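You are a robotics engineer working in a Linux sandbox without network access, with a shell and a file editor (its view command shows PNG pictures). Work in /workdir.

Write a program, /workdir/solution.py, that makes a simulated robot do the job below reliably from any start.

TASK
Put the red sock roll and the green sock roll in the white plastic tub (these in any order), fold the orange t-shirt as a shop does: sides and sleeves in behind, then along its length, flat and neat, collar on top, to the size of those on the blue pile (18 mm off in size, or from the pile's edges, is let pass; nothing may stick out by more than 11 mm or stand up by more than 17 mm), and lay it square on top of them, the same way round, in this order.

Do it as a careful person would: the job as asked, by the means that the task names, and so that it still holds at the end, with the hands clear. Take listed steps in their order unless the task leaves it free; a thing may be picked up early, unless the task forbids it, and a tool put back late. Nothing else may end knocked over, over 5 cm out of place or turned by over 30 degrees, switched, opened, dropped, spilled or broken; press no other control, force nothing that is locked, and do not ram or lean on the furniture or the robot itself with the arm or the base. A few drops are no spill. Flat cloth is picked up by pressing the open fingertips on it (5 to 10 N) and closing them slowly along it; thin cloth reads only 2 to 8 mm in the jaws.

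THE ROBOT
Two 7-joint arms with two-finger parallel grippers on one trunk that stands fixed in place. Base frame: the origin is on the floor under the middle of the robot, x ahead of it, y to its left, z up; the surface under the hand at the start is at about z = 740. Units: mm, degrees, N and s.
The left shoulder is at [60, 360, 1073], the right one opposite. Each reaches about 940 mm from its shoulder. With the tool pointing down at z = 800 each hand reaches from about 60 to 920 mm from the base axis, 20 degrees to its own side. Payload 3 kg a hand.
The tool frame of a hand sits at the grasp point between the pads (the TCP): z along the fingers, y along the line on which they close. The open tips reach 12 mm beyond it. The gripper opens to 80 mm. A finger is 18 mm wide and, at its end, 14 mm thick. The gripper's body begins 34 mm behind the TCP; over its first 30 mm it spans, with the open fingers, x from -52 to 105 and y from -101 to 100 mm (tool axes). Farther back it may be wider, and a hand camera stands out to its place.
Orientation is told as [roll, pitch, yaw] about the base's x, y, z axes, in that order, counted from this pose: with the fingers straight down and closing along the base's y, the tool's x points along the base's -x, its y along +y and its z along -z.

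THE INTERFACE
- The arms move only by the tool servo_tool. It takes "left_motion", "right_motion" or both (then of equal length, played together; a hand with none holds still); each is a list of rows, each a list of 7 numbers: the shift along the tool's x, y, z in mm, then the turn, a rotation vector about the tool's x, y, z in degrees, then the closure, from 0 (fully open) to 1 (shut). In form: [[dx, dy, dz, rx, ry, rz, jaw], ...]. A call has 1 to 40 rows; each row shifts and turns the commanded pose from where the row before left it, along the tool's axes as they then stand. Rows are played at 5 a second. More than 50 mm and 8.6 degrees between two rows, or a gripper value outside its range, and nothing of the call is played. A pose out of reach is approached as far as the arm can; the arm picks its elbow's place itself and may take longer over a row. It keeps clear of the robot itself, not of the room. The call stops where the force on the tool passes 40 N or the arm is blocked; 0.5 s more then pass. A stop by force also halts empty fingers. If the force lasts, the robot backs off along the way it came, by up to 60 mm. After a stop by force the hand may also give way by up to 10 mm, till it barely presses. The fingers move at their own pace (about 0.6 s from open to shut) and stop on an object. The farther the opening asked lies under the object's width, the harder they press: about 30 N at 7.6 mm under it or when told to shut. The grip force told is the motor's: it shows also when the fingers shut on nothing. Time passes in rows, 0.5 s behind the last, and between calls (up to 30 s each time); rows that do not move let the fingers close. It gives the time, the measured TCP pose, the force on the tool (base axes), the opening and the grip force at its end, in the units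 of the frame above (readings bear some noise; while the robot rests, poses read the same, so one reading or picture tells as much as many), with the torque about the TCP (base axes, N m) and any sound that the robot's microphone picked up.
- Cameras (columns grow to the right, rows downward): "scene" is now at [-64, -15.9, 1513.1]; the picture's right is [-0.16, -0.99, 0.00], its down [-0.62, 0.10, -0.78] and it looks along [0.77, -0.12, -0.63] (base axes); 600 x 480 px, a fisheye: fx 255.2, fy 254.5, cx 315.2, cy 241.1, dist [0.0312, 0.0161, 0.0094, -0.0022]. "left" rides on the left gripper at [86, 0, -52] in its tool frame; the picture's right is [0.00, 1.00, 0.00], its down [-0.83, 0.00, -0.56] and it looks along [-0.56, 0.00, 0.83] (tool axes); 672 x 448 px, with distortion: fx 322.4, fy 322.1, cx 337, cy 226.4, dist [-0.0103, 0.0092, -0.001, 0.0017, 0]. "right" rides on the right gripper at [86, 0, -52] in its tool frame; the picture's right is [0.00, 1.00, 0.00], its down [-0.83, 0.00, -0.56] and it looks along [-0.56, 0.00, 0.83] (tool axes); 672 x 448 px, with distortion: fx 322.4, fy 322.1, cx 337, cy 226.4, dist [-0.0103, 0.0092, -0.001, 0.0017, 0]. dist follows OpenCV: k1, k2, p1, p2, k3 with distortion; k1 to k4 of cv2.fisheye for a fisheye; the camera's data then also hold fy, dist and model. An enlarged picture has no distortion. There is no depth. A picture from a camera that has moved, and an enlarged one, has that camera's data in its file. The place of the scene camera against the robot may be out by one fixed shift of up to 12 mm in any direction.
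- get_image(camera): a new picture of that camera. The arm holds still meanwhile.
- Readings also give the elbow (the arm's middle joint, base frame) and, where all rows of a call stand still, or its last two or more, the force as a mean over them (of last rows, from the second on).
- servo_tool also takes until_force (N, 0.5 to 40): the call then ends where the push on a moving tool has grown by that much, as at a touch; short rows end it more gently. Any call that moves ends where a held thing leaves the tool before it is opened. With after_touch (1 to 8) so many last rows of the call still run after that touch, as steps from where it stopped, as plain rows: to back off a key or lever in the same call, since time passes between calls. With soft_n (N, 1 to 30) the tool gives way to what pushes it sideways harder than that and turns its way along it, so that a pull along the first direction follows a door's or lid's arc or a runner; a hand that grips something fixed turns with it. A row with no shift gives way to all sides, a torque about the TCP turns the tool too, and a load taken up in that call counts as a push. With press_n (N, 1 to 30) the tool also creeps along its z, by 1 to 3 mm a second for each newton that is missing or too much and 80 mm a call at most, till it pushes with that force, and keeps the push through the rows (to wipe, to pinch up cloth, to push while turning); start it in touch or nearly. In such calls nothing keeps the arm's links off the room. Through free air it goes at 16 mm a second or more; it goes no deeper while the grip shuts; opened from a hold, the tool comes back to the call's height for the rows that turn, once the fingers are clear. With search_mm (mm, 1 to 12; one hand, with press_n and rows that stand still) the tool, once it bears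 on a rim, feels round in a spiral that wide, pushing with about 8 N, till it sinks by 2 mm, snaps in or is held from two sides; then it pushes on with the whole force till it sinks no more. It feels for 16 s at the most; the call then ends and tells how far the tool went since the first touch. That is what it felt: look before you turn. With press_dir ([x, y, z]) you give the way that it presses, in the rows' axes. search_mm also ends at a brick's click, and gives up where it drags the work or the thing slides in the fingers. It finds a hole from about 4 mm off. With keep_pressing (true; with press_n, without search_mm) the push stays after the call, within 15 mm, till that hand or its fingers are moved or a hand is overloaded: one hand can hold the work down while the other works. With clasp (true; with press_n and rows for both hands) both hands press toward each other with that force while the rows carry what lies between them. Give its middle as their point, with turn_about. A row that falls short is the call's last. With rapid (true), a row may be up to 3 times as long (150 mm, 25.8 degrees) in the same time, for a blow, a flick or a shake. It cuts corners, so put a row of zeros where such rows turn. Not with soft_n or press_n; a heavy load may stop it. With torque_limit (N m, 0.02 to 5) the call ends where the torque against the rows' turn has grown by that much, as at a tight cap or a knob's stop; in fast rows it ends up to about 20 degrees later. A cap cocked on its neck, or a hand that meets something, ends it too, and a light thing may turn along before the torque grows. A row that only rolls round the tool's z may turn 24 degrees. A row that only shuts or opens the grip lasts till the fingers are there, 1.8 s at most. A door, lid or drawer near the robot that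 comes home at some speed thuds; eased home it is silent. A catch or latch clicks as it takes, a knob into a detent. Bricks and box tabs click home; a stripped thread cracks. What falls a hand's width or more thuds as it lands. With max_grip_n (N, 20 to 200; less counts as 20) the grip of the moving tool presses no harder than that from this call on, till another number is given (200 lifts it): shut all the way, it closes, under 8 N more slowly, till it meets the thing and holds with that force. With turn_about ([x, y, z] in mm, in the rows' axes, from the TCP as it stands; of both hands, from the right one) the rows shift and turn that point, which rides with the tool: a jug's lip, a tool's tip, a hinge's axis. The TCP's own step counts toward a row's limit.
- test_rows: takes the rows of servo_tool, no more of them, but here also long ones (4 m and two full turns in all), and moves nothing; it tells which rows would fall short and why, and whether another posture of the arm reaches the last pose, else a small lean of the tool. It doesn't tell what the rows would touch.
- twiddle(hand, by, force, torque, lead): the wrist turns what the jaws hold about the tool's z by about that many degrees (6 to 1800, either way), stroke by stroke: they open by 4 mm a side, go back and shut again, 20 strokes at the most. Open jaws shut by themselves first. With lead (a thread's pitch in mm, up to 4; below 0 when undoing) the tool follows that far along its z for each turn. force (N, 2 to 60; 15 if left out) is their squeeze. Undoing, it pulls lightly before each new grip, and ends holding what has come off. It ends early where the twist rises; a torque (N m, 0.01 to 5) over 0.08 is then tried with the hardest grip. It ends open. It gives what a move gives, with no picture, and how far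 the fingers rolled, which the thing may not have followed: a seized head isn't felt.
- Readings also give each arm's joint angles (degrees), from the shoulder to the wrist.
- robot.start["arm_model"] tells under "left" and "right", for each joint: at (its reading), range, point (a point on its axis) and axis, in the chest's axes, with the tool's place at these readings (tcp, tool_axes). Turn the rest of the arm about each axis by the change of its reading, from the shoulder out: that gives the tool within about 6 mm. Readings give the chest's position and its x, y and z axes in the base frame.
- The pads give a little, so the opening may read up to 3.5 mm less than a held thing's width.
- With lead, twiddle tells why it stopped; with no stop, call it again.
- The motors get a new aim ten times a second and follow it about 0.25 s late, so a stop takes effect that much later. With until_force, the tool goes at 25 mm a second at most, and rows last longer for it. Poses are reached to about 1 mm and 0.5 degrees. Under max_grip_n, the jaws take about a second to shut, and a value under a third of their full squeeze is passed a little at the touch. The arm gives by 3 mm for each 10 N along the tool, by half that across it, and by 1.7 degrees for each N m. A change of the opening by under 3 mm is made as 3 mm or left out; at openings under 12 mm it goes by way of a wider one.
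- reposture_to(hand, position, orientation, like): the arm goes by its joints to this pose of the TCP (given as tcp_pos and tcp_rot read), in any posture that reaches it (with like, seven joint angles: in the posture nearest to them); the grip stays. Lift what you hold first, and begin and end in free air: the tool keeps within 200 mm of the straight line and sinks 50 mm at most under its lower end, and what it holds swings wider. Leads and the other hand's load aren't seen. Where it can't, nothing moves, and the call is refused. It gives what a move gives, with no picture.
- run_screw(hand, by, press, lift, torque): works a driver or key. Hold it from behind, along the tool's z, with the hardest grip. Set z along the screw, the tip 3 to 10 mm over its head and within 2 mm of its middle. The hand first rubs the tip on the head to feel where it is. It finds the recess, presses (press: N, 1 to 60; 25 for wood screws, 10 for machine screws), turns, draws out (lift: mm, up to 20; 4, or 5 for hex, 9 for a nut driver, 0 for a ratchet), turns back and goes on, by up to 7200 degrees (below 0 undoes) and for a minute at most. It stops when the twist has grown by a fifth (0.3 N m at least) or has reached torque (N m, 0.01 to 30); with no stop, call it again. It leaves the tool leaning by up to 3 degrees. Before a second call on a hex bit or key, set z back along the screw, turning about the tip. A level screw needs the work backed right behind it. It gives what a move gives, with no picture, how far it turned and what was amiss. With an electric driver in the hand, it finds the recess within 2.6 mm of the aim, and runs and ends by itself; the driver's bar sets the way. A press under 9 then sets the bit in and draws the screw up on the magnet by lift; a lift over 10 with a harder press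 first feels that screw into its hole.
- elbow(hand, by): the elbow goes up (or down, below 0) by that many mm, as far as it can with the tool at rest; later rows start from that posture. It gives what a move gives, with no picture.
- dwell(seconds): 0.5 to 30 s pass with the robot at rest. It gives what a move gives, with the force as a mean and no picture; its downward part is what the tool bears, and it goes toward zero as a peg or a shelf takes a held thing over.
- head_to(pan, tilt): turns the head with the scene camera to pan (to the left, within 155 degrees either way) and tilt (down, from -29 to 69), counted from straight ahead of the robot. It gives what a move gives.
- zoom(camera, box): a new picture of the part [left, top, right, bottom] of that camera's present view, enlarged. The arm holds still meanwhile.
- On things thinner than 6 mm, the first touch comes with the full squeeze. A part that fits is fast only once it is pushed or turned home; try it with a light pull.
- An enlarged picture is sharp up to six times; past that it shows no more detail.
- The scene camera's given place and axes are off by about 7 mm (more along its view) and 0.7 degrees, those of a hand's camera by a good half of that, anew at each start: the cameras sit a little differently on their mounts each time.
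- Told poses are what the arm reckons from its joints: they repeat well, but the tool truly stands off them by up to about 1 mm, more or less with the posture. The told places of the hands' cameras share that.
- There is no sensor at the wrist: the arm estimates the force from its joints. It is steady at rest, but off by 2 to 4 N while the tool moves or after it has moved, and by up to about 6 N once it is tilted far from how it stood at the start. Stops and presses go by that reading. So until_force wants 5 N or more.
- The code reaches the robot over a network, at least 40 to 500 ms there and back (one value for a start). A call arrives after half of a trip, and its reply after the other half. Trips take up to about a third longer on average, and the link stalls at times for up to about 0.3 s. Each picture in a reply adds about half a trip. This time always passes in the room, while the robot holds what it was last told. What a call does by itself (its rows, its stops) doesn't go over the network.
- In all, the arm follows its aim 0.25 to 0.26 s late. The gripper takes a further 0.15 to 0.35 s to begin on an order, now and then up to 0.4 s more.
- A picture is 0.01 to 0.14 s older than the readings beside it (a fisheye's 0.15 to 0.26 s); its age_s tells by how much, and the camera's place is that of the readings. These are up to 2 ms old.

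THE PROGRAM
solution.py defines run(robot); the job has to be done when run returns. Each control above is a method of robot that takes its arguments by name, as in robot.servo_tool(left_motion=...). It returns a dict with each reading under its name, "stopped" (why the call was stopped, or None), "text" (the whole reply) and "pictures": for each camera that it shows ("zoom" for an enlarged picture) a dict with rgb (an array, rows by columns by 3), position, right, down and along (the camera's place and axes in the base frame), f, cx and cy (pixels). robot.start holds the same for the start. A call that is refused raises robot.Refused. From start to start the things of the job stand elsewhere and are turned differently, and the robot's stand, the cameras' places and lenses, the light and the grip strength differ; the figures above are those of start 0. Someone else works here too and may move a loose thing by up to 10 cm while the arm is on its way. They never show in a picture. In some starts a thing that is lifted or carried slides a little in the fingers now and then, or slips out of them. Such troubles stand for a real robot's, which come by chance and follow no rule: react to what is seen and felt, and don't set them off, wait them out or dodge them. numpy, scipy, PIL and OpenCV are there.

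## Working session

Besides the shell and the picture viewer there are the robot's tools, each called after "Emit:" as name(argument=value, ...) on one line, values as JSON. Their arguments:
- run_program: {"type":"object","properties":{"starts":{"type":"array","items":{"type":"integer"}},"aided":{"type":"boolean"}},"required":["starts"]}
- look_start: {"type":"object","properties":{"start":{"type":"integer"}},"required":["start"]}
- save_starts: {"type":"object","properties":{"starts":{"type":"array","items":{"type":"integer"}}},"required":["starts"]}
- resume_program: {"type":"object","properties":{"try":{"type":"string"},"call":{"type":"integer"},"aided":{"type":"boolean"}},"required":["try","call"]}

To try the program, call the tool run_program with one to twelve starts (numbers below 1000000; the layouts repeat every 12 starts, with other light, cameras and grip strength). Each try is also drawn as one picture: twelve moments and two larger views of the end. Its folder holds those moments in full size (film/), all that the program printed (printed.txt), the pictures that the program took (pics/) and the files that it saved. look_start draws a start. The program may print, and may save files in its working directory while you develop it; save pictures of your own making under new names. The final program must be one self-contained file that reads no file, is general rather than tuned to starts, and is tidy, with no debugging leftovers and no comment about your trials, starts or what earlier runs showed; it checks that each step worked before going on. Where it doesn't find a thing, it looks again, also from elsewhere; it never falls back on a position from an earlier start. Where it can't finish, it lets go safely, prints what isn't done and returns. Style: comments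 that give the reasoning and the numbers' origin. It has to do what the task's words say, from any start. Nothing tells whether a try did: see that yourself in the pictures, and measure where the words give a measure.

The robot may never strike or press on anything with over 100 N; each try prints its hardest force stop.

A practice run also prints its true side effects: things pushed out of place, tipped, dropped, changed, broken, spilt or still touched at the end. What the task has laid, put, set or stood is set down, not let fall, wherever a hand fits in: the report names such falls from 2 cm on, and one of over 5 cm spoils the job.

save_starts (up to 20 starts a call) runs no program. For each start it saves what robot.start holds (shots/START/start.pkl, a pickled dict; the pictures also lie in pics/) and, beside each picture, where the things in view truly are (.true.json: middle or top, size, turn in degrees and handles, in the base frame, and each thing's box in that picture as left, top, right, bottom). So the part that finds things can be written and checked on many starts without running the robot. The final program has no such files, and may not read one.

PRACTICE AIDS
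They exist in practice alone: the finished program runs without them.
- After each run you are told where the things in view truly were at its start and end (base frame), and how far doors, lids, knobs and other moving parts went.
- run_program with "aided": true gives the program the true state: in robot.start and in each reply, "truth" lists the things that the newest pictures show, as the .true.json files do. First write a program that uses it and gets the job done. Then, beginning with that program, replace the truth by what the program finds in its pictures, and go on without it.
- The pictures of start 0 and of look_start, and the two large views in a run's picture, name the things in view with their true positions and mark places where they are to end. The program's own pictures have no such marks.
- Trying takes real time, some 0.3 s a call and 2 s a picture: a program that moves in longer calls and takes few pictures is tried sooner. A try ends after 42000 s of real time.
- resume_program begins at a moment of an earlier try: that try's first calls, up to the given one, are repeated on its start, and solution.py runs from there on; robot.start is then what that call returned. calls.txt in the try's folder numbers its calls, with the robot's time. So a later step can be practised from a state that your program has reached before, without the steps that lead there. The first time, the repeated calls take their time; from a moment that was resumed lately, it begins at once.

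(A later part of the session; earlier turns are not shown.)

```bash
cd /workdir && cat src/c_vision.py src/d_cell.py
```

```text
# ---------------------------------------------------------------- seeing
# Pictures are redrawn as plans: views from straight above of a level plane, GRID mm to a pixel,
# with the far side up and the robot's left on the left.

GRID = 1.5
PLAN_X = 1150.0 - GRID * np.arange(500)
PLAN_Y = 750.0 - GRID * np.arange(1060)


def project(picture, points):
    """Column and row at which points of the base frame appear in a picture."""
    d = np.asarray(points, float) - picture["position"]
    depth = np.maximum(d @ picture["along"], 1e-6)
    x, y = d @ picture["right"] / depth, d @ picture["down"] / depth
    if picture.get("model") == "fisheye":
        r = np.hypot(x, y) + 1e-9
        t, k = np.arctan(r), picture["dist"]
        s = t * (1 + k[0] * t ** 2 + k[1] * t ** 4 + k[2] * t ** 6 + k[3] * t ** 8) / r
        x, y = x * s, y * s
    elif "dist" in picture:
        k1, k2, p1, p2, k3 = picture["dist"]
        r2 = np.minimum(x * x + y * y, 4.0)
        s = 1 + k1 * r2 + k2 * r2 ** 2 + k3 * r2 ** 3
        x, y = (x * s + 2 * p1 * x * y + p2 * (r2 + 2 * x * x), y * s + p1 * (r2 + 2 * y * y) + 2 * p2 * x * y)
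    return picture["cx"] + picture["f"] * x, picture["cy"] + picture.get("fy", picture["f"]) * y


def to_base(rows, columns):
    return np.stack([PLAN_X[0] - GRID * np.asarray(rows), PLAN_Y[0] - GRID * np.asarray(columns)], -1)


def to_plan(points):
    """Column and row in a plan of flat points."""
    points = np.asarray(points, float)
    return np.stack([(PLAN_Y[0] - points[..., 1]) / GRID, (PLAN_X[0] - points[..., 0]) / GRID], -1)


def plan(picture, z, layer):
    """A layer (an array the size of the picture) redrawn on the level plane at height z."""
    grid = np.stack(np.broadcast_arrays(PLAN_X[:, None], PLAN_Y[None, :], z), -1).astype(np.float32)
    u, v = project(picture, grid)
    return cv2.remap(layer, u.astype(np.float32), v.astype(np.float32), cv2.INTER_LINEAR)


def unhidden(picture):
    """Pixels of a hand camera that its own open fingers, low on both sides, cannot cover."""
    v, u = np.indices(picture["rgb"].shape[:2])
    down, aside = (v - picture["cy"]) / picture["f"], np.abs(u - picture["cx"]) / picture["f"]
    return (down < 0.245) | (aside < 0.32) | (aside > 0.4 + down)


def tints(picture):
    """Log red/green, log blue/green and log brightness, each less that of the wooden top.

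    Ratios do not change in a shadow, and taking the wood's off removes the camera's colour cast.
    """
    logs = np.log(cv2.GaussianBlur(picture["rgb"], (0, 0), 0.7).astype(np.float32) + 3)
    t = np.dstack([logs[..., 0] - logs[..., 1], logs[..., 2] - logs[..., 1], logs[..., 1]])
    # The wood is sought among the pixels that show the plane of the top within the arms' reach.
    # Under all casts its ratios lie near 0.22 and -0.33, so the search starts there.
    u, v = project(picture, np.mgrid[560:1100:6, -450:350:6, TABLE:TABLE + 1].reshape(3, -1).T)
    seen = (u >= 0) & (u < t.shape[1]) & (v >= 0) & (v < t.shape[0])
    some, wood = t[v[seen].astype(int), u[seen].astype(int)], np.array([0.22, -0.33, 4.8])
    for spread in (0.13, 0.09, 0.06):
        near = (np.abs(some[:, :2] - wood[:2]).max(1) < spread) & (some[:, 2] > 4.0)
        if near.sum() > 50:
            wood = np.median(some[near], axis=0)
    return t - wood.astype(np.float32)


def coloured(picture, colour):
    """Mask of a colour. The bounds lie about half way between its tints and the wood's (0, 0)."""
    red, blue, light = np.moveaxis(tints(picture), -1, 0)
    if colour == "orange":                    # tints about (0.16, -0.41)
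        mask = (red - blue > 0.27) & (blue < -0.14) & (red > -0.02) & (red < 0.45) & (light > -2.0)
    elif colour == "red":                     # (0.73, 0.23)
        mask = (red > 0.42) & (light > -1.8)
    elif colour == "green":                   # (-0.66, -0.15)
        mask = (red < -0.3) & (blue < 0.12) & (red + blue < -0.35) & (light > -1.8)
    elif colour == "blue":                    # (-0.48, 0.6), against grey as well
        mask = (blue - red > 0.72) & (blue > 0.35)
    elif colour == "wood":
        mask = (np.abs(red) < 0.13) & (np.abs(blue) < 0.14) & (light > -1.0)
    else:                                     # white or grey, (-0.2, 0.25)
        mask = (blue - red > 0.2) & (blue - red < 0.72) & (blue > 0.08) & (light > -1.6)
    return mask.astype(np.float32)


def patches(mask, least):
    """The connected patches of a plan mask with at least that area (mm2), largest first."""
    count, labels, stats, _ = cv2.connectedComponentsWithStats(mask.astype(np.uint8), connectivity=4)
    order = sorted(range(1, count), key=lambda k: -stats[k, cv2.CC_STAT_AREA])
    return [labels == k for k in order if stats[k, cv2.CC_STAT_AREA] * GRID ** 2 >= least]


def points_of(mask):
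    return to_base(*np.nonzero(mask))


def opened(mask, size):
    disc = cv2.getStructuringElement(cv2.MORPH_ELLIPSE, (size, size))
    return cv2.morphologyEx(mask.astype(np.uint8), cv2.MORPH_OPEN, disc) > 0


def box_round(points, top):
    middle, (a, b), turn = cv2.minAreaRect(points.astype(np.float32))
    return Box(middle, wrap(turn if a >= b else turn + 90, 180), max(a, b) + GRID, min(a, b) + GRID, top)


# colour, the lowest and highest level of its outline, its top, and its rough length and width
THINGS = {
    "red sock roll": ("red", 754.0, 770.0, 785.0, 66.0, 46.0),
    "green sock roll": ("green", 754.0, 770.0, 785.0, 66.0, 46.0),
    "tub": ("grey", 750.0, 785.0, 785.0, 182.0, 129.0),
    "basket": ("grey", 750.0, 800.0, 800.0, 310.0, 234.0),
    "pile": ("blue", 750.0, 776.0, 781.0, 226.0, 205.0),
}


def find_box(picture, name):
    """The footprint of a thing that is wholly in view, or None.

    Redrawn at its top's height, a thing's sides smear toward the camera; redrawn at its foot's,
    away from it. What both plans share is the footprint.
    """
    colour, low, high, top, length, width = THINGS[name]
    mask, clear = coloured(picture, colour), unhidden(picture).astype(np.float32)
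    if name in ("basket", "tub"):             # what lies in them belongs to their footprint
        for content in ("orange",) if name == "basket" else ("red", "green"):
            mask = np.maximum(mask, cv2.dilate(coloured(picture, content), np.ones((5, 5))))
    shared = (plan(picture, low, mask * clear) > 0.5) & (plan(picture, high, mask * clear) > 0.5)
    unseen = cv2.dilate((plan(picture, high, clear) < 0.5).astype(np.uint8), np.ones((5, 5))) > 0
    for patch in patches(opened(shared, 3), 0.45 * length * width):
        box = box_round(points_of(patch), top)
        # A thing that touches the edge of the view may be cut off, so its size must fit closely.
        allowed = 0.06 if (patch & unseen).any() else 0.25
        if max(abs(box.length / length - 1), abs(box.width / width - 1)) < allowed:
            return box
    return None


def table_edges(picture):
    """The least x and the greatest y of the top, as far as the picture shows it."""
    top = points_of(patches(opened(plan(picture, TABLE, coloured(picture, "wood")) > 0.5, 7), 0.0)[0])
    return np.percentile(top[:, 0], 0.3) - GRID, np.percentile(top[top[:, 0] < 900, 1], 99.7) + GRID


def shirt_mask(picture, z=TABLE + 4):
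    """The orange shirt in the plan at height z, or None."""
    found = patches(opened(plan(picture, z, coloured(picture, "orange")) > 0.5, 3), 2500.0)
    return found[0] if found else None


def hanging_outline(picture, a, b):
    """Points (along, z) of the shirt in the upright plane through the flat points a and b."""
    along, z = np.arange(-300.0, np.linalg.norm(b - a) + 300, 3.0), np.arange(1550.0, 650.0, -3.0)
    flat = a + along[:, None] * unit(b - a)
    u, v = project(picture, np.stack(np.broadcast_arrays(flat[None, :, 0], flat[None, :, 1], z[:, None]), -1))
    mask = cv2.remap(coloured(picture, "orange"), u.astype(np.float32), v.astype(np.float32), cv2.INTER_LINEAR)
    found = patches(opened(mask > 0.5, 3), 1000.0)
    if not found:
        return None
    rows, columns = np.nonzero(found[0])
    return np.c_[along[columns], z[rows]]


def remounted(picture, error):
    """The picture's camera data corrected by a mount error (shift in mm, turn in degrees; tool axes)."""
    tool = picture["tool"]
    turn = tool @ Rotation.from_rotvec(error[3:], degrees=True).as_matrix() @ tool.T
    return dict(picture, position=picture["position"] + tool @ error[:3],
                **{axis: turn @ picture[axis] for axis in ("right", "down", "along")})


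def wood_grain(picture):
    """The grain of the bare top in the plan, and where it can be trusted."""
    t = tints(picture)
    bare = (np.abs(t[..., :2]).max(-1) < 0.16) & unhidden(picture)
    bare = cv2.morphologyEx(bare.astype(np.uint8), cv2.MORPH_CLOSE, np.ones((3, 3)))
    light = plan(picture, TABLE, np.ascontiguousarray(t[..., 2]))
    trusted = cv2.erode((plan(picture, TABLE, bare.astype(np.float32)) > 0.9).astype(np.uint8), np.ones((13, 13)))
    return (cv2.GaussianBlur(light, (0, 0), 0.8) - cv2.GaussianBlur(light, (0, 0), 4.0)) * trusted, trusted


def grain_matches(first, second, half=22, search=18):
    """Pairs of flat points that show the same spot of grain in two plans, with how sharply they fit."""
    (grain, trusted), (other, also) = first, second
    share = cv2.blur((trusted & also).astype(np.float32), (2 * half + 1, 2 * half + 1))
    edge, pairs = half + search, []
    for i in range(edge, share.shape[0] - edge, half):
        for j in range(edge, share.shape[1] - edge, half):
            if share[i, j] < 0.9:
                continue
            score = cv2.matchTemplate(other[i - edge:i + edge + 1, j - edge:j + edge + 1],
                                      grain[i - half:i + half + 1, j - half:j + half + 1], cv2.TM_CCORR_NORMED)
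            r, c = np.unravel_index(np.argmax(score), score.shape)
            if score[r, c] < 0.4 or min(r, c) == 0 or max(r, c) == 2 * search:
                continue
            # A parabola through the peak gives its place between pixels and its sharpness.
            before, after = np.array([score[r - 1, c], score[r, c - 1]]), np.array([score[r + 1, c], score[r, c + 1]])
            bend = 2 * score[r, c] - before - after + 1e-6
            shift = np.array([r, c]) - search + (after - before) / (2 * bend)
            pairs.append((to_base(i, j), to_base(i + shift[0], j + shift[1]), np.sqrt(bend)))
    return pairs


def mount_errors(pictures):
    """Each hand camera's error on its mount, from views of the top with the wrists turned differently.

    The told places are off by about 4 mm and 0.4 degrees, which is over 10 mm on the table. The
    true mounts are those with which all views put each spot of grain in the same place.
    """
    part = {"left": slice(0, 6), "right": slice(6, 12)}
    likely = np.tile([4.0] * 3 + [0.4] * 3, 2)
    errors = np.zeros(12)
    for search in (18, 5):
        views = [remounted(p, errors[part[p["hand"]]]) for p in pictures]
        grains = [wood_grain(v) for v in views]
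        links = []
        for a in range(len(views)):
            for b in range(a):
                pairs = grain_matches(grains[a], grains[b], search=search)
                if pairs:
                    here, there, weight = map(np.array, zip(*pairs))
                    rays = [(np.c_[flat, np.full(len(flat), TABLE)] - views[k]["position"]) @ camera_axes(views[k])
                            for k, flat in ((a, here), (b, there))]
                    links.append((a, b, *rays, weight))
        if not links:
            break

        def misfit(trial):
            cameras = [remounted(p, trial[part[p["hand"]]]) for p in pictures]
            rest = [(on_table(cameras[a], ra) - on_table(cameras[b], rb)) * w * 3 for a, b, ra, rb, w in links]
            return np.concatenate([r.ravel() for r in rest] + [trial / likely])

        errors = least_squares(misfit, errors, loss="cauchy" if search < 10 else "soft_l1", x_scale=likely).x
    return {hand: errors[part[hand]] for hand in HANDS}


def camera_axes(picture):
    return np.stack([picture["right"], picture["down"], picture["along"]], 1)


def on_table(picture, rays):
    rays = rays @ camera_axes(picture).T
    return picture["position"][:2] + rays[:, :2] * ((TABLE - picture["position"][2]) / rays[:, 2:])


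# ---------------------------------------------------------------- the work place

class Cell:
    """The robot at its table: its arms, its corrected cameras and what it has found there."""

    def __init__(self, robot):
        self.robot = robot
        self.arms = Arms(robot)
        self.errors = {h: np.zeros(6) for h in HANDS}
        self.boxes = {}

    def picture(self, hand, box=None):
        """A picture from a hand's camera, enlarged to the box if one is given."""
        if box is None:
            raw = self.robot.get_image(camera=hand)["pictures"][hand]
        else:
            raw = self.robot.zoom(camera=hand, box=[int(v) for v in box])["pictures"]["zoom"]
        return remounted(dict(raw, hand=hand, tool=tool_axes(self.arms.at(hand))), self.errors[hand])

    def parked(self, hand, opening=OPEN):
        """High on the hand's own side, out of the other's way."""
        return pose((520.0, 430.0 * SIDE[hand]), TABLE + 300, opening=opening)

    def viewpoint(self, hand, y, lean=-10.0):
        """Leaned back by 10 degrees at this height, the camera sees from the table's front edge to x = 920."""
        y = np.clip(y * SIDE[hand], 40.0, 650.0) * SIDE[hand]
        return pose((672.0, y), TABLE + 375, lean=(lean, 0.0))

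    def raised(self, hand):
        """Straight above where the hand is, clear of everything on the table."""
        here = self.arms.at(hand)
        return changed(here, z=max(here[2], TABLE + 130))

    def view(self, hand, y, lean=-10.0):
        goal, other = self.viewpoint(hand, y, lean), OTHER[hand]
        leg = {hand: goal}
        if abs(self.arms.at(other)[1] - goal[1]) < 330 and not self.arms.holds(other):
            leg[other] = self.parked(other)
        self.arms.must(*([{h: self.raised(h) for h in leg}] if min(self.arms.at(h)[2] for h in leg) < TABLE + 125 else []), leg)
        return self.picture(hand)

    def find(self, name, hand, picture=None):
        """Look for a thing: in the picture at hand, where it was last seen, then along the table."""
        box = find_box(picture, name) if picture else None
        places = [(hand, self.boxes[name].middle[1])] if name in self.boxes else []
        places += [(h, y * SIDE[h]) for h in (hand, OTHER[hand]) for y in (330.0, 130.0, 530.0)]
        for h, y in places:
            for lean in (12.0,) if name == "tub" else (-10.0, -22.0):
                box = box or find_box(self.view(h, y, lean), name)
        if box is None:
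            raise Trouble("the %s was not found" % name)
        self.boxes[name] = box
        return box

    def survey(self):
        """Calibrate both hand cameras on the bare middle of the table, then find the things."""
        pictures = []
        for hand in HANDS:
            side = SIDE[hand]
            for goal in (pose((640.0, 130.0 * side), TABLE + 370, 0.0, lean=(-10.0, 0.0)),
                         pose((660.0, 60.0 * side), TABLE + 230, -90.0 * side),
                         pose((700.0, 40.0 * side), TABLE + 260, -180.0 * side, lean=(25.0, 0.0))):
                self.arms.must({hand: goal, OTHER[hand]: self.parked(OTHER[hand])})
                pictures.append(self.picture(hand))
        self.errors = mount_errors(pictures)
        print("mounts", self.errors)
        self.arms.must({h: self.viewpoint(h, 350.0 * SIDE[h]) for h in HANDS})
        self.find("basket", "left", self.picture("left"))
        self.find("pile", "right", self.picture("right"))

    def obstacles(self):
        return [self.boxes[name] for name in ("basket", "pile", "tub") if name in self.boxes]
```

```bash
cd /workdir && cat src/e_socks.py src/f_cloth.py src/spy.py src/x4.py
```

```text
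# ---------------------------------------------------------------- socks
# The tub stands at the end of the arm's reach. The hand gets there only leaning outward, and it
# can lean only with its camera on the far side. So a roll is taken across its width, turned to
# point away from the robot and set down in one half of the tub.

SOCKS = ("red sock roll", "green sock roll")
SOCK_SLOT = 34.0                              # half a roll and a finger from the tub's middle
SOCK_FREE = 50.0                              # a roll is 44 mm thick when the jaws stop squeezing it
SOCK_OFFSET = 10.0                            # gripped this far toward its near end, for reach


def over_tub(cell, hand, opening):
    """Look down into the tub from above its near side, and note where it stands now.

    A held roll hides the lower half of the picture. What is left spans 210 mm of the table, so
    a tub that was moved may take a second look from farther out or in.
    """
    tub = cell.boxes["tub"]
    out = unit(tub.middle - shoulder(hand)[:2])
    for short in (125.0, 65.0, 185.0, 235.0):
        spot = pose(tub.middle - short * out, TABLE + 320, bearing(out) - 180 * SIDE[hand], opening, 25 * out)
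        cell.arms.must({hand: cell.raised(hand)}, {hand: spot})
        picture = cell.picture(hand)
        seen = find_box(picture, "tub")
        if seen:
            cell.boxes["tub"] = seen
            return picture
    raise Trouble("the tub is out of sight")


def socks_in_tub(cell, picture):
    """The middles of the rolls that lie in the tub."""
    inside = {}
    for name in SOCKS:
        points = points_of(plan(picture, TABLE + 30, coloured(picture, THINGS[name][0])) > 0.5)
        points = points[cell.boxes["tub"].gap(points) < 0]
        if len(points) * GRID ** 2 > 1500:    # half of a roll's outline
            inside[name] = points.mean(0)
    return inside


def take_sock(cell, hand, name):
    arms = cell.arms
    sock = cell.find(name, hand)
    for _ in range(4):
        # The camera looks along the roll. It goes to the side that needs the least winding of the wrist.
        yaw = min((sock.turn + k * 180 for k in range(-2, 3)), key=lambda y: abs(y + 100 * SIDE[hand]))
        toward = -heading(yaw)
        lying_on = max([TABLE] + [b.top for b in cell.obstacles()[1:2] if b.gap(sock.middle) < 0])
        grip = pose(sock.middle - SOCK_OFFSET * toward, lying_on + 27, yaw, 76.0, 12 * toward)
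        arms.must({hand: changed(grip, xy=sock.middle - 50 * toward, z=grip[2] + 110, opening=OPEN)})
        # A last look from close by, in case the roll was moved while the arm was on its way.
        again = find_box(cell.picture(hand), name)
        if again is None or np.linalg.norm(again.middle - sock.middle) > 8 or abs(wrap(again.turn - sock.turn, 180)) > 12:
            sock = cell.boxes[name] = again or cell.find(name, hand)
            continue
        grip[:2] += again.middle - sock.middle
        arms.must({hand: changed(grip, z=grip[2] + 50)})
        if arms.go({hand: grip, "speed": 10}, until_force=10):
            arms.go({hand: changed(grip, opening=SHUT)})
        arms.go({hand: changed(arms.at(hand), z=grip[2] + 90), "speed": 30})
        return arms.holds(hand) and arms.width(hand) > 12
    return False


def set_sock_down(cell, hand, taken):
    """Set the held roll in the half of the tub that is free. Returns without it if it was lost."""
    arms = cell.arms
    over_tub(cell, hand, SHUT)
    tub = cell.boxes["tub"]
    along = heading(tub.turn)
    out = across(along) * np.sign(across(along) @ (tub.middle - shoulder(hand)[:2]))
    slots = [tub.middle + s * SOCK_SLOT * along for s in (-1, 1)]
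    slot = max(slots, key=lambda s: min([np.linalg.norm(s - t) for t in taken] or [np.linalg.norm(s - shoulder(hand)[:2])]))
    # The tub is 115 mm wide inside and the roll 66 mm long, so the roll may lie 14 mm short of the middle.
    spot = pose(slot - (14 + SOCK_OFFSET) * out, TABLE + 33, arms.at(hand)[3], SHUT, 24 * out)
    spot[3] += wrap(bearing(-out) - spot[3])
    arms.must({hand: changed(spot, z=TABLE + 110)}, {hand: changed(spot, z=TABLE + 75), "speed": 20})
    if arms.holds(hand):
        arms.go({hand: spot, "speed": 8}, until_force=7)
        arms.go({hand: changed(arms.at(hand), opening=SOCK_FREE)})
    arms.must({hand: changed(arms.at(hand), z=TABLE + 130), "speed": 25})


def put_socks_away(cell, hand="right"):
    cell.find("tub", hand)
    inside = {}
    for _ in range(7):
        left_out = [name for name in SOCKS if name not in inside]
        if not left_out:
            return
        try:
            if take_sock(cell, hand, left_out[0]):
                set_sock_down(cell, hand, list(inside.values()))
        except Trouble as trouble:
            print("socks:", trouble)
        if cell.arms.holds(hand):
            raise Trouble("no way to set the %s down" % left_out[0])
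        inside = socks_in_tub(cell, over_tub(cell, hand, OPEN))
    raise Trouble("the sock rolls are not both in the tub")


# ---------------------------------------------------------------- handling cloth

PINCH_FORCE = 7.0                             # the middle of the 5 to 10 N that flat cloth wants


def pinch_pose(cell, hand, xy, closing, opening, yaw_near=None, slack=20.0, level=TABLE):
    """The best pose with the tips on the flat point xy, closing along about that bearing, or None.

    The hand leans where reach or the things on the table ask for it, rather about the line of
    closing than along it, since both tips should touch.
    """
    yaw_near = cell.arms.at(hand)[3] if yaw_near is None else yaw_near
    options = [(abs(tilt) + 3 * abs(cant) + 0.8 * abs(off) + 0.1 * abs(yaw - yaw_near), yaw, tilt, cant)
               for off in np.arange(-slack, slack + 1, 10.0) for k in range(-3, 3)
               for yaw in [wrap(closing - 90, 180) + off + 180 * k] if yaw_fits(hand, xy, yaw)
               for tilt in range(-36, 21, 4) for cant in (-12, -6, 0, 6, 12)]
    for _, yaw, tilt, cant in sorted(options):
        lean = tilt * heading(yaw) + cant * across(heading(yaw))
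        rise = TIPS * np.cos(np.radians(np.hypot(tilt, cant))) + 9 * abs(np.sin(np.radians(tilt))) + (opening / 2 + 14) * abs(np.sin(np.radians(cant)))
        p = pose(np.asarray(xy) - TIPS * np.radians(lean), level + rise, yaw, opening, lean)
        if wrist_distance(hand, p) <= WRIST_REACH and clearance(p, cell.obstacles()) >= 5:
            return p
    return None


def pinch(cell, grips):
    """Press the open tips on the cloth and shut them. Tells whether every hand has cloth."""
    arms = cell.arms
    if not arms.go({h: changed(p, z=p[2] + 75) for h, p in grips.items()},
                   {h: changed(p, z=p[2] + 35) for h, p in grips.items()},
                   {**{h: changed(p, z=p[2] + 10) for h, p in grips.items()}, "speed": 13}):
        return False
    here = {h: arms.at(h) for h in grips}
    # Pressing creeps at 16 mm a second or more, so four rows cover the last 10 mm.
    arms.go({**here, "rows": 4}, {h: changed(p, opening=SHUT) for h, p in here.items()}, press_n=PINCH_FORCE)
    return all(arms.holds(h) for h in grips)


def hang_depth(cell, *hands):
    """How far the shirt hangs below the hands, as the head's camera sees it."""
    spots = [cell.arms.at(h) for h in hands]
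    a, b = (spots[0][:2], spots[1][:2]) if len(spots) > 1 else (spots[0][:2], spots[0][:2] + across(unit(spots[0][:2])))
    outline = hanging_outline(cell.robot.get_image(camera="scene")["pictures"]["scene"], a, b)
    if outline is None:
        raise Trouble("no shirt hangs from the hand")
    return np.mean([p[2] for p in spots]) - outline[:, 1].min()


def tip_of(points, direction, radius=45.0):
    """The shirt's farthest point that way, and the direction from it into the cloth."""
    reach = points @ direction
    tip = points[reach > reach.max() - 3].mean(0)
    return tip, unit(points[np.linalg.norm(points - tip, axis=1) < radius].mean(0) - tip)


import time as _time
_LOG = open("log.txt", "a")
def print(*a):
    _LOG.write(" ".join(str(x) for x in a) + "\n"); _LOG.flush()
np.set_printoptions(precision=1, suppress=True, linewidth=200)
class Spy:
    def __init__(self, robot):
        self._r = robot; self.start = robot.start; self.Refused = robot.Refused; self._t = robot.start["time"]; self._n = 0; self._w = _time.time()
    def __getattr__(self, name):
        def call(**k):
            r = getattr(self._r, name)(**k); self._n += 1
            s = "  #%d %s t=%.1f(+%.1f) w=%.0f" % (self._n, name[:5], r.get("time", self._t), r.get("time", self._t) - self._t, _time.time() - self._w); self._t = r.get("time", self._t)
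            if name == "servo_tool":
                s += " %dr " % len(k.get("left_motion") or k.get("right_motion")) + " ".join(n for n in k if "motion" not in n)
                for h in HANDS:
                    if h + "_motion" in k:
                        s += " %s%s%s w%.1f F%s" % (h[0].upper(), np.round(r[h + "_tcp_pos"]).astype(int), np.round(r[h + "_tcp_rot"]).astype(int), r[h + "_width"], np.round(r[h + "_ft_force"]).astype(int))
                s += " " + " ".join(l[:170] for l in r["text"].split("\n") if not l.startswith(("time", "left_", "right_", "chest", "head", "left joints", "right joints", "truth")))
            elif name in ("get_image", "zoom"):
                s += " " + k["camera"]
                for t in r.get("truth") or []:
                    if "orange" in t.get("name", "") and t["lies_open"] != 0.19: s += " TRUTH %s top %d open %.2f" % (np.array(t["own_corners"] + [t["neck"]]).astype(int).tolist(), t["top_z"], t["lies_open"])
            print(s)
            return r
        return call
_run = run
def run(robot):
    try:
        _run(Spy(robot))
    except Exception:
        import traceback; print(traceback.format_exc()); raise
def grab_tips(cell, tips, yaws, opening=46.0, inset=17.0):
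    grips = {}
    for h, (tip, inward) in tips.items():
        print("tip", h, np.round(tip), np.round(bearing(inward)))
        grips[h] = pinch_pose(cell, h, tip + inset * inward, bearing(inward) + 90, opening, yaws[h], slack=40)
        if grips[h] is None: raise Trouble("no pinch pose")
    if not pinch(cell, grips): raise Trouble("pinch failed")

def run(robot):
    cell = Cell(robot); arms = cell.arms
    try:
        cell.survey()
        put_socks_away(cell)
        print('socks done')
        basket, pile = cell.boxes["basket"], cell.boxes["pile"]
        ys = np.arange(pile.middle[1], basket.middle[1]); P = np.c_[np.full(len(ys), 680.0), ys]
        free = ys[(basket.gap(P) > 0) & (pile.gap(P) > 0)]; mid = free.mean(); print("gap", free.min(), free.max())
        robot.head_to(pan=bearing((620, mid)), tilt=33)
        arms.must({"right": cell.parked("right")})
        pic = cell.view("left", basket.middle[1])
        c = points_of(shirt_mask(pic, TABLE + 40)).mean(0); print("heap", c)
        g = pose(c, TABLE + 65, basket.turn, 40.0)
        arms.must({"left": changed(g, z=870)}, {"left": g, "speed": 33}, {"left": changed(g, opening=SHUT)},
                  {"left": pose(c - (20, 0), 1000, 0, SHUT)}, {"left": pose((650, mid + 150), 1180, 0, SHUT)}, {"left": pose((650, mid - 70), 1160, 0, SHUT)})
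        d = hang_depth(cell, "left"); print("depth", d)
        L = lambda x, y, z, yaw=0, o=SHUT, lean=(0, 0): pose((x, mid + y), TABLE + z, yaw, o, lean)
        arms.must({"left": L(650, -130, d + 20)}, {"left": L(650, 0, d - 50)}, {"left": L(650, 130, 70)}, {"left": L(650, 130, 70, 0, 50)}, {"left": L(650, 130, 170, 0, 50)},
                  {"left": cell.parked("left"), "right": cell.viewpoint("right", mid - 50)})
        P = points_of(shirt_mask(cell.picture("right")))
        grab_tips(cell, {"right": tip_of(P, np.array([0, -1.0]))}, {"right": 60})
        arms.must({"right": changed(arms.at("right"), z=TABLE + 200)}, {"right": L(640, 30, 680, 40)}, {"right": L(660, 60, 660, 40), "rows": 3})
        d = hang_depth(cell, "right"); print("depth", d)
        arms.must({"right": L(740, 130, d + 15, 40)}, {"right": L(670, 20, d - 60, 40)}, {"right": L(560, -130, d - 230, 40)}, {"right": L(470, -250, 180, 40), "left": cell.viewpoint("left", mid + 130)})
        P = points_of(shirt_mask(cell.picture("left")))
        grab_tips(cell, {"left": tip_of(P, unit([270, 380]))}, {"left": -90})
        arms.must({"left": changed(arms.at("left"), z=TABLE + 150)}, {"left": L(700, 235, 450, -70), "right": L(700, -235, 450, 70)}, {"left": L(720, 255, 450, -70), "right": L(720, -255, 450, 70), "rows": 3})
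        d = hang_depth(cell, "left", "right"); print("depth", d)
        both = lambda x, half, z, yl=-70, yr=70, **k: {"left": L(x, half, z, yl), "right": L(x, -half, z, yr), **k}
        arms.must(both(830, 255, d + 15), both(720, 255, d - 50), both(600, 250, d - 180), {"left": L(570, 170, 40, -30), "right": L(520, -270, 130, 70)},
                  {"left": L(570, 170, 40, -30, 50)}, {"left": L(570, 170, 140, -30, 50)}, {"left": cell.viewpoint("left", mid + 130)})
        P = points_of(shirt_mask(cell.picture("left")))
        grab_tips(cell, {"left": tip_of(P, unit([1, 0.35]))}, {"left": -90})
        arms.must({"left": changed(arms.at("left"), z=TABLE + 150)}, both(700, 205, 480), both(720, 225, 480, rows=3))
        d = hang_depth(cell, "left", "right"); print("depth", d)
        robot.zoom(camera="scene", box=[190, 90, 440, 340])
        arms.must(both(830, 225, d + 15), both(720, 225, d - 50), both(600, 225, d - 180), both(570, 170, 40, -20, 20),
                  {"left": L(570, 170, 40, -20, 50), "right": L(570, -170, 40, 20, 50)}, {"left": L(570, 170, 140, -20, 50), "right": L(570, -170, 140, 20, 50)})
        P = points_of(shirt_mask(cell.view("left" if mid > 0 else "right", mid)))
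        grab_tips(cell, {"left": tip_of(P, unit([1, 0.8])), "right": tip_of(P, unit([1, -0.8]))}, {"left": -135, "right": 135})
        arms.must({h: changed(arms.at(h), z=TABLE + 150) for h in HANDS}, both(700, 135, 540, -100, 100), both(720, 145, 540, -100, 100, rows=3))
        d = hang_depth(cell, "left", "right"); print("depth", d)
        robot.zoom(camera="scene", box=[190, 70, 440, 320])
        e = lambda x, z, **k: both(x, 145, z, -100, 100, **k)
        arms.must(e(860, d + 20), e(760, d - 40), e(500, 130), e(560, 25, speed=25), {h: changed(p, opening=45) for h, p in e(560, 25).items()}, {h: changed(p, opening=45) for h, p in e(560, 125).items()})
        cell.view("left" if mid > 0 else "right", mid, 0)
    except Trouble as t:
        print("TROUBLE", t)
        robot.get_image(camera="scene")
```

View /workdir/start0/pics/000_scene.png

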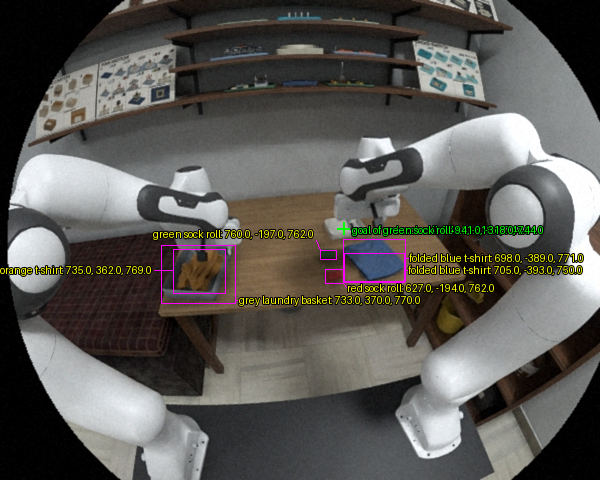

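```bash
cd /workdir && ls runs runs/007_start2 runs/007_start2/pics | head -120; cat runs/007_start2/log.txt | cut -c1-260 | tail -60; cat dev.py mont.py planview.py kin.py | head -150
```

```text
runs:
002_start1
003_start0
004_start0
004_start2
004_start6
004_start7
005_start0
005_start1
005_start12
005_start13
005_start3
005_start5
005_start7
005_start9
006_start10
006_start2
006_start4
006_start6
007_start0
007_start1
007_start10
007_start2
007_start3
007_start4
007_start5
007_start7

runs/007_start2:
calls.txt
film
film.png
log.txt
pics
printed.txt
solution.py

runs/007_start2/pics:
000_left.json
000_left.png
000_right.json
000_right.png
000_scene.json
000_scene.png
002_left.json
002_left.png
004_left.json
004_left.png
007_left.json
007_left.png
010_right.json
010_right.png
012_right.json
012_right.png
015_right.json
015_right.png
018_left.json
018_left.png
019_right.json
019_right.png
021_right.json
021_right.png
023_right.json
023_right.png
026_right.json
026_right.png
033_right.json
033_right.png
042_right.json
042_right.png
045_right.json
045_right.png
047_right.json
047_right.png
055_right.json
055_right.png
063_right.json
063_right.png
068_left.json
068_left.png
071_scene.json
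071_scene.png
074_right.json
074_right.png
079_scene.json
079_scene.png
081_left.json
081_left.png
087_scene.json
087_scene.png
089_left.json
089_left.png
091_scene.json
091_scene.png
  #21 get_i t=35.3(+0.0) w=98 right
  #22 servo t=37.4(+2.1) w=105 2r  R[ 625 -322  817][ 0 12 76] w76.0 F[ 2  0 -1] 
  #23 servo t=40.2(+2.8) w=114 6r until_force R[ 624 -321  767][ 0 12 76] w76.0 F[ 0 -1 -1] 
  #24 servo t=42.2(+2.0) w=124 1r  R[ 625 -321  767][ 0 12 76] w31.8 F[ 2 -2  0] 
  #25 servo t=43.6(+1.4) w=132 3r  R[ 625 -321  856][ 0 12 76] w30.4 F[ 2 -1  0] 
  #26 servo t=47.1(+3.5) w=153 14r  R[ 812 -443 1060][  0  25 173] w30.2 F[ 1  1 -1] 
  #27 get_i t=47.1(+0.0) w=155 right
  #28 servo t=49.8(+2.7) w=169 7r  R[ 915 -490  816][   0   26 -175] w30.0 F[ 2 -1 -2] 
  #29 servo t=52.5(+2.7) w=184 6r until_force R[ 915 -492  776][   1   30 -175] w30.2 F[ 2 -1  0] stopped in row 6 (right hand): the force on the tool changed by as much as was asked; the commanded pose now lies on the row's line, as far along as the tool got
  #30 servo t=53.9(+1.4) w=192 1r  R[ 915 -492  776][   2   30 -175] w50.2 F[ 2 -2  1] 
  #31 servo t=55.4(+1.5) w=199 4r  R[ 915 -491  869][   2   30 -175] w49.8 F[ 1 -1 -1] 
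  #32 servo t=57.7(+2.3) w=209 6r  R[ 812 -442 1060][  0  25 174] w79.8 F[ 0 -1  0] 
  #33 get_i t=57.7(+0.0) w=212 right
  #34 servo t=63.4(+5.7) w=232 22r  R[ 671 -331 1115][ 0 10  0] w79.8 F[ 0 -1  0] 
  #35 get_i t=63.4(+0.0) w=234 right
  #36 servo t=66.8(+3.4) w=245 11r  R[ 751 -299  878][ 0 12 87] w79.8 F[ 2  0 -1] 
  #37 get_i t=66.8(+0.0) w=247 right
  #38 servo t=68.9(+2.1) w=253 2r  R[ 747 -338  816][ 0 12 86] w75.8 F[1 0 0] 
  #39 servo t=71.6(+2.7) w=263 5r until_force R[ 748 -338  768][ 0 12 86] w75.8 F[ 2 -2 -1] 
  #40 servo t=73.3(+1.7) w=271 1r  R[ 747 -338  767][ 0 12 86] w30.4 F[ 1 -1  1] 
  #41 servo t=74.7(+1.4) w=278 3r  R[ 747 -339  856][ 0 12 86] w31.2 F[0 0 0] 
  #42 servo t=77.8(+3.1) w=297 12r  R[ 812 -443 1060][  0  25 174] w29.8 F[-1 -1  0] 
  #43 get_i t=77.8(+0.0) w=300 right
  #44 servo t=80.5(+2.7) w=314 7r  R[ 910 -424  815][   0   24 -176] w29.8 F[ 1 -1 -1] 
  #45 servo t=82.6(+2.1) w=327 6r until_force R[ 910 -423  792][   0   24 -176] w29.6 F[ 0 -2  0] stopped in row 5 (right hand): the force on the tool changed by as much as was asked; the commanded pose now lies on the row's line, as far along as the tool got
  #46 servo t=83.9(+1.3) w=334 1r  R[ 910 -424  791][   0   24 -176] w49.6 F[-1  0  0] 
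  #47 servo t=85.6(+1.7) w=342 4r  R[ 910 -424  871][   0   24 -175] w49.6 F[ 0 -1 -1] 
  #48 servo t=87.7(+2.1) w=350 6r  R[ 812 -442 1059][  0  25 174] w79.6 F[ 1 -2  0] 
  #49 get_i t=87.7(+0.0) w=352 right
socks done
gap -423.4482421875 79.5517578125
  #50 head_ t=89.5(+1.8) w=358
  #51 servo t=94.7(+5.2) w=378 22r  R[ 520 -430 1040][0 0 0] w79.6 F[ 1 -2  0] 
  #52 servo t=96.3(+1.6) w=385 4r  L[ 671  199 1115][ 0 10  0] w80.0 F[2 2 3] 
  #53 get_i t=96.3(+0.0) w=387 left
heap [702.3 192.1]
  #54 servo t=104.0(+7.7) w=650 25r  L[ 649 -242 1160][-20 -19   4] w6.2 F[1 0 0] 
  #55 get_i t=104.0(+0.0) w=666 scene TRUTH [[733, -235, 972], [702, -232, 1103], [694, -250, 910], [759, -221, 945], [639, -188, 998]] top 1174 open 0.14
depth 203.9000000000001
  #56 servo t=112.2(+8.2) w=947 28r  L[ 523  429 1034][0 0 0] w80.0 F[1 1 1] R[ 672 -221 1114][ 0 10  0] w79.6 F[ 0  1 -1] 
  #57 get_i t=112.2(+0.0) w=950 right TRUTH [[715, -196, 742], [713, -67, 766], [659, -243, 743], [764, -199, 741], [617, -139, 746]] top 806 open 0.23
tip right [ 652. -249.] 86.0
  #58 servo t=116.1(+3.9) w=976 14r  R[ 653 -233  762][ 0  0 86] w45.6 F[0 0 0] 
  #59 servo t=119.1(+3.0) w=1069 5r press_n R[ 654 -233  755][ 0  0 87] w3.6 F[-1  0  6] 
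  #60 servo t=123.8(+4.7) w=1222 20r  R[ 661 -113 1395][ -6 -17  41] w3.6 F[ 1 -1 -2] 
  #61 get_i t=123.8(+0.0) w=1230 scene TRUTH [[629, -15, 843], [676, -65, 1015], [659, -116, 1385], [760, -91, 890], [655, -153, 1140]] top 1398 open 0.08
depth 567.5999999999999
  #62 servo t=130.2(+6.4) w=1416 22r  L[ 672   40 1114][ 0 10  0] w80.0 F[1 1 1] R[ 471 -420  920][ 0  0 40] w3.6 F[ 0  0 -2] 
  #63 get_i t=130.2(+0.0) w=1426 left TRUTH [[679, -31, 744], [609, -177, 761], [466, -424, 912], [718, -167, 741], [552, -322, 742]] top 925 open 0.29
tip left [674. -32.] -136.0
  #64 servo t=136.1(+5.9) w=1590 20r  L[662 -42 762][   0    0 -136] w46.0 F[1 0 0] 
  #65 servo t=139.7(+3.6) w=1679 5r press_n L[663 -42 755][   0    0 -136] w4.2 F[ 2 -2  7] 
  #66 servo t=143.4(+3.7) w=1757 14r  L[ 720   80 1188][  1   0 -70] w4.0 F[ 3 -1  1] R[ 721 -428 1189][ 0  0 70] w3.6 F[ 3 -1  0] 
  #67 get_i t=143.4(+0.0) w=1765 scene
depth 325.04999999999995
  #68 servo t=151.2(+7.8) w=1926 26r  L[ 672   40 1115][ 0 10  0] w80.0 F[2 2 0] R[ 519 -441  870][ 0  0 70] w3.6 F[ 1  0 -1] 
  #69 get_i t=151.2(+0.0) w=1932 left TRUTH [[557, 14, 753], [660, -111, 745], [517, -446, 862], [839, -86, 742], [731, -348, 742]] top 876 open 0.57
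tip left [842. -80.] -150.0
TROUBLE no pinch pose
  #70 get_i t=151.2(+0.0) w=1945 scene TRUTH [[557, 14, 753], [660, -111, 745], [517, -446, 862], [839, -86, 742], [731, -348, 742]] top 876 open 0.57
import json, glob, os, pickle, numpy as np, cv2
from PIL import Image
def load_src(*names):
    g={}
    fs=sorted(glob.glob('/workdir/src/[a-y]_*.py'))
    exec(compile(''.join(open(f).read() for f in fs),'sol','exec'),g)
    return g
def load_pic(path):
    path=path.replace('.png','').replace('.json','')
    p=json.load(open(path+'.json'))
    for k in ('position','right','down','along'): p[k]=np.array(p[k],float)
    p['rgb']=np.array(Image.open(path+'.png').convert('RGB'))
    return p
import sys
from PIL import Image, ImageDraw
def mont(files,out,cols=3,w=None,labels=None):
    ims=[Image.open(f).convert('RGB') if isinstance(f,str) else Image.fromarray(f) for f in files]
    if w: ims=[i.resize((w,int(i.height*w/i.width)),Image.LANCZOS) for i in ims]
    W=max(i.width for i in ims);H=max(i.height for i in ims)
    rows=(len(ims)+cols-1)//cols
    M=Image.new('RGB',(W*cols,H*rows))
    for k,i in enumerate(ims):
        M.paste(i,((k%cols)*W,(k//cols)*H))
        t=labels[k] if labels else (files[k].split('/')[-1] if isinstance(files[k],str) else str(k))
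        ImageDraw.Draw(M).text(((k%cols)*W+3,(k//cols)*H+3),t,fill=(255,255,0))
    M.save(out)
if __name__=='__main__':
    mont(sys.argv[4:],sys.argv[1],int(sys.argv[2]),int(sys.argv[3]) or None)
from dev import *
import sys
g=load_src(); project=g['project']
def planview(p,x0=480,x1=1000,y0=-500,y1=200,z=743,res=0.6,marks=()):
    xs=np.arange(x1,x0,-res); ys=np.arange(y1,y0,-res)
    G=np.stack(np.broadcast_arrays(xs[:,None],ys[None,:],z),-1)
    u,v=project(p,G); im=cv2.remap(p['rgb'],u.astype(np.float32),v.astype(np.float32),cv2.INTER_CUBIC)
    for x in range(int(np.ceil(x0/50)*50),int(x1),50):
        r=int((x1-x)/res); cv2.line(im,(0,r),(12,r),(255,255,255),1); cv2.putText(im,str(x),(14,r+4),0,0.4,(255,255,255),1)
        for y in range(int(np.ceil(y0/50)*50),int(y1),50): cv2.circle(im,(int((y1-y)/res),r),1,(255,255,255),-1)
    for y in range(int(np.ceil(y0/50)*50),int(y1),50):
        c=int((y1-y)/res); cv2.line(im,(c,0),(c,12),(255,255,255),1); cv2.putText(im,str(y),(c-12,24),0,0.4,(255,255,255),1)
    for k,m in enumerate(marks):
        c=(int((y1-m[1])/res),int((x1-m[0])/res)); cv2.circle(im,c,4,(0,0,255),1); cv2.putText(im,'ABCDN'[k%5],(c[0]+5,c[1]),0,0.5,(0,0,255),1)
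    return im
"""offline arm model for choosing poses"""
import pickle, numpy as np
from scipy.spatial.transform import Rotation as Rot
M = pickle.load(open('/workdir/shots/0/start.pkl','rb'))['arm_model']
DOWN = np.diag([-1.0, 1.0, -1.0])
def att(r=0,p=0,y=0): return Rot.from_euler('xyz',[r,p,y],degrees=True).as_matrix()@DOWN
def rod(a,t):
    K=np.array([[0,-a[2],a[1]],[a[2],0,-a[0]],[-a[1],a[0],0]]);return np.eye(3)+np.sin(t)*K+(1-np.cos(t))*K@K
def fk(h,q):
    m=M[h];R=np.eye(3);t=np.array([0,0,1073.]);P=[];A=[]
    for i in range(7):
        a=np.array(m['axis'][i]);a/=np.linalg.norm(a);p=np.array(m['point'][i])
        P.append(R@p+t);A.append(R@a)
        S=rod(a,np.radians(q[i]-m['at'][i]));t=t+R@(p-S@p);R=R@S
    return R@np.array(m['tcp'])+t,R@np.array(m['tool_axes']).T,np.array(P),np.array(A)
def ik(h,p,R,q=None,it=60):
    m=M[h];q=np.array(m['at'] if q is None else q,float);lo,hi=np.array(m['range']).T
    home=np.array([0,10,0,115,0,65,q[6]])
    for k in range(it):
        x,S,P,A=fk(h,q);e=np.r_[(p-x)/300,Rot.from_matrix(R@S.T).as_rotvec()]
        J=np.vstack([np.cross(A,x-P).T/300,A.T]);Ji=J.T@np.linalg.inv(J@J.T+1e-3*np.eye(6))
        n=np.linalg.norm(e);e=e*min(1,0.4/(n+1e-9))
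        d=np.degrees(Ji@e)
        if k<it-15: d+=(np.eye(7)-Ji@J)@(0.1*(home-q)*np.array([.2,0,1,0,.3,0,0])+np.maximum(0,lo+20-q)*.5-np.maximum(0,q-hi+20)*.5)
        q=np.clip(q+d,lo,hi)
    x,S,P,A=fk(h,q)
    return q,np.linalg.norm(p-x),np.degrees(np.linalg.norm(Rot.from_matrix(R@S.T).as_rotvec())),P
def show(h,p,rpy,q=None):
    R=att(*rpy) if len(np.shape(rpy))==1 else rpy
    q,e,a,P=ik(h,np.array(p,float),R,q)
    print(h,p,rpy if len(np.shape(rpy))==1 else '','q',np.round(q).astype(int),'err %.0f %.0f'%(e,a),'elbow',np.round(P[3]),'wrist',np.round(P[4]),'d %.0f'%np.linalg.norm(P[4]-P[0]))
    return q
```

```bash
cd /workdir && python3 mont.py view/m.png 2 672 runs/007_start2/pics/074_right.png runs/007_start2/pics/081_left.png runs/007_start2/pics/087_scene.png runs/007_start2/pics/089_left.png; cat shots/0/*.true.json | head -150; ls shots/0 shots/0/pics
```

```text
shots/0:
pics
start.pkl

shots/0/pics:
000_left.json
000_left.png
000_left.true.json
000_right.json
000_right.png
000_right.true.json
000_scene.json
000_scene.png
000_scene.true.jsoncat: 'shots/0/*.true.json': No such file or directory
```

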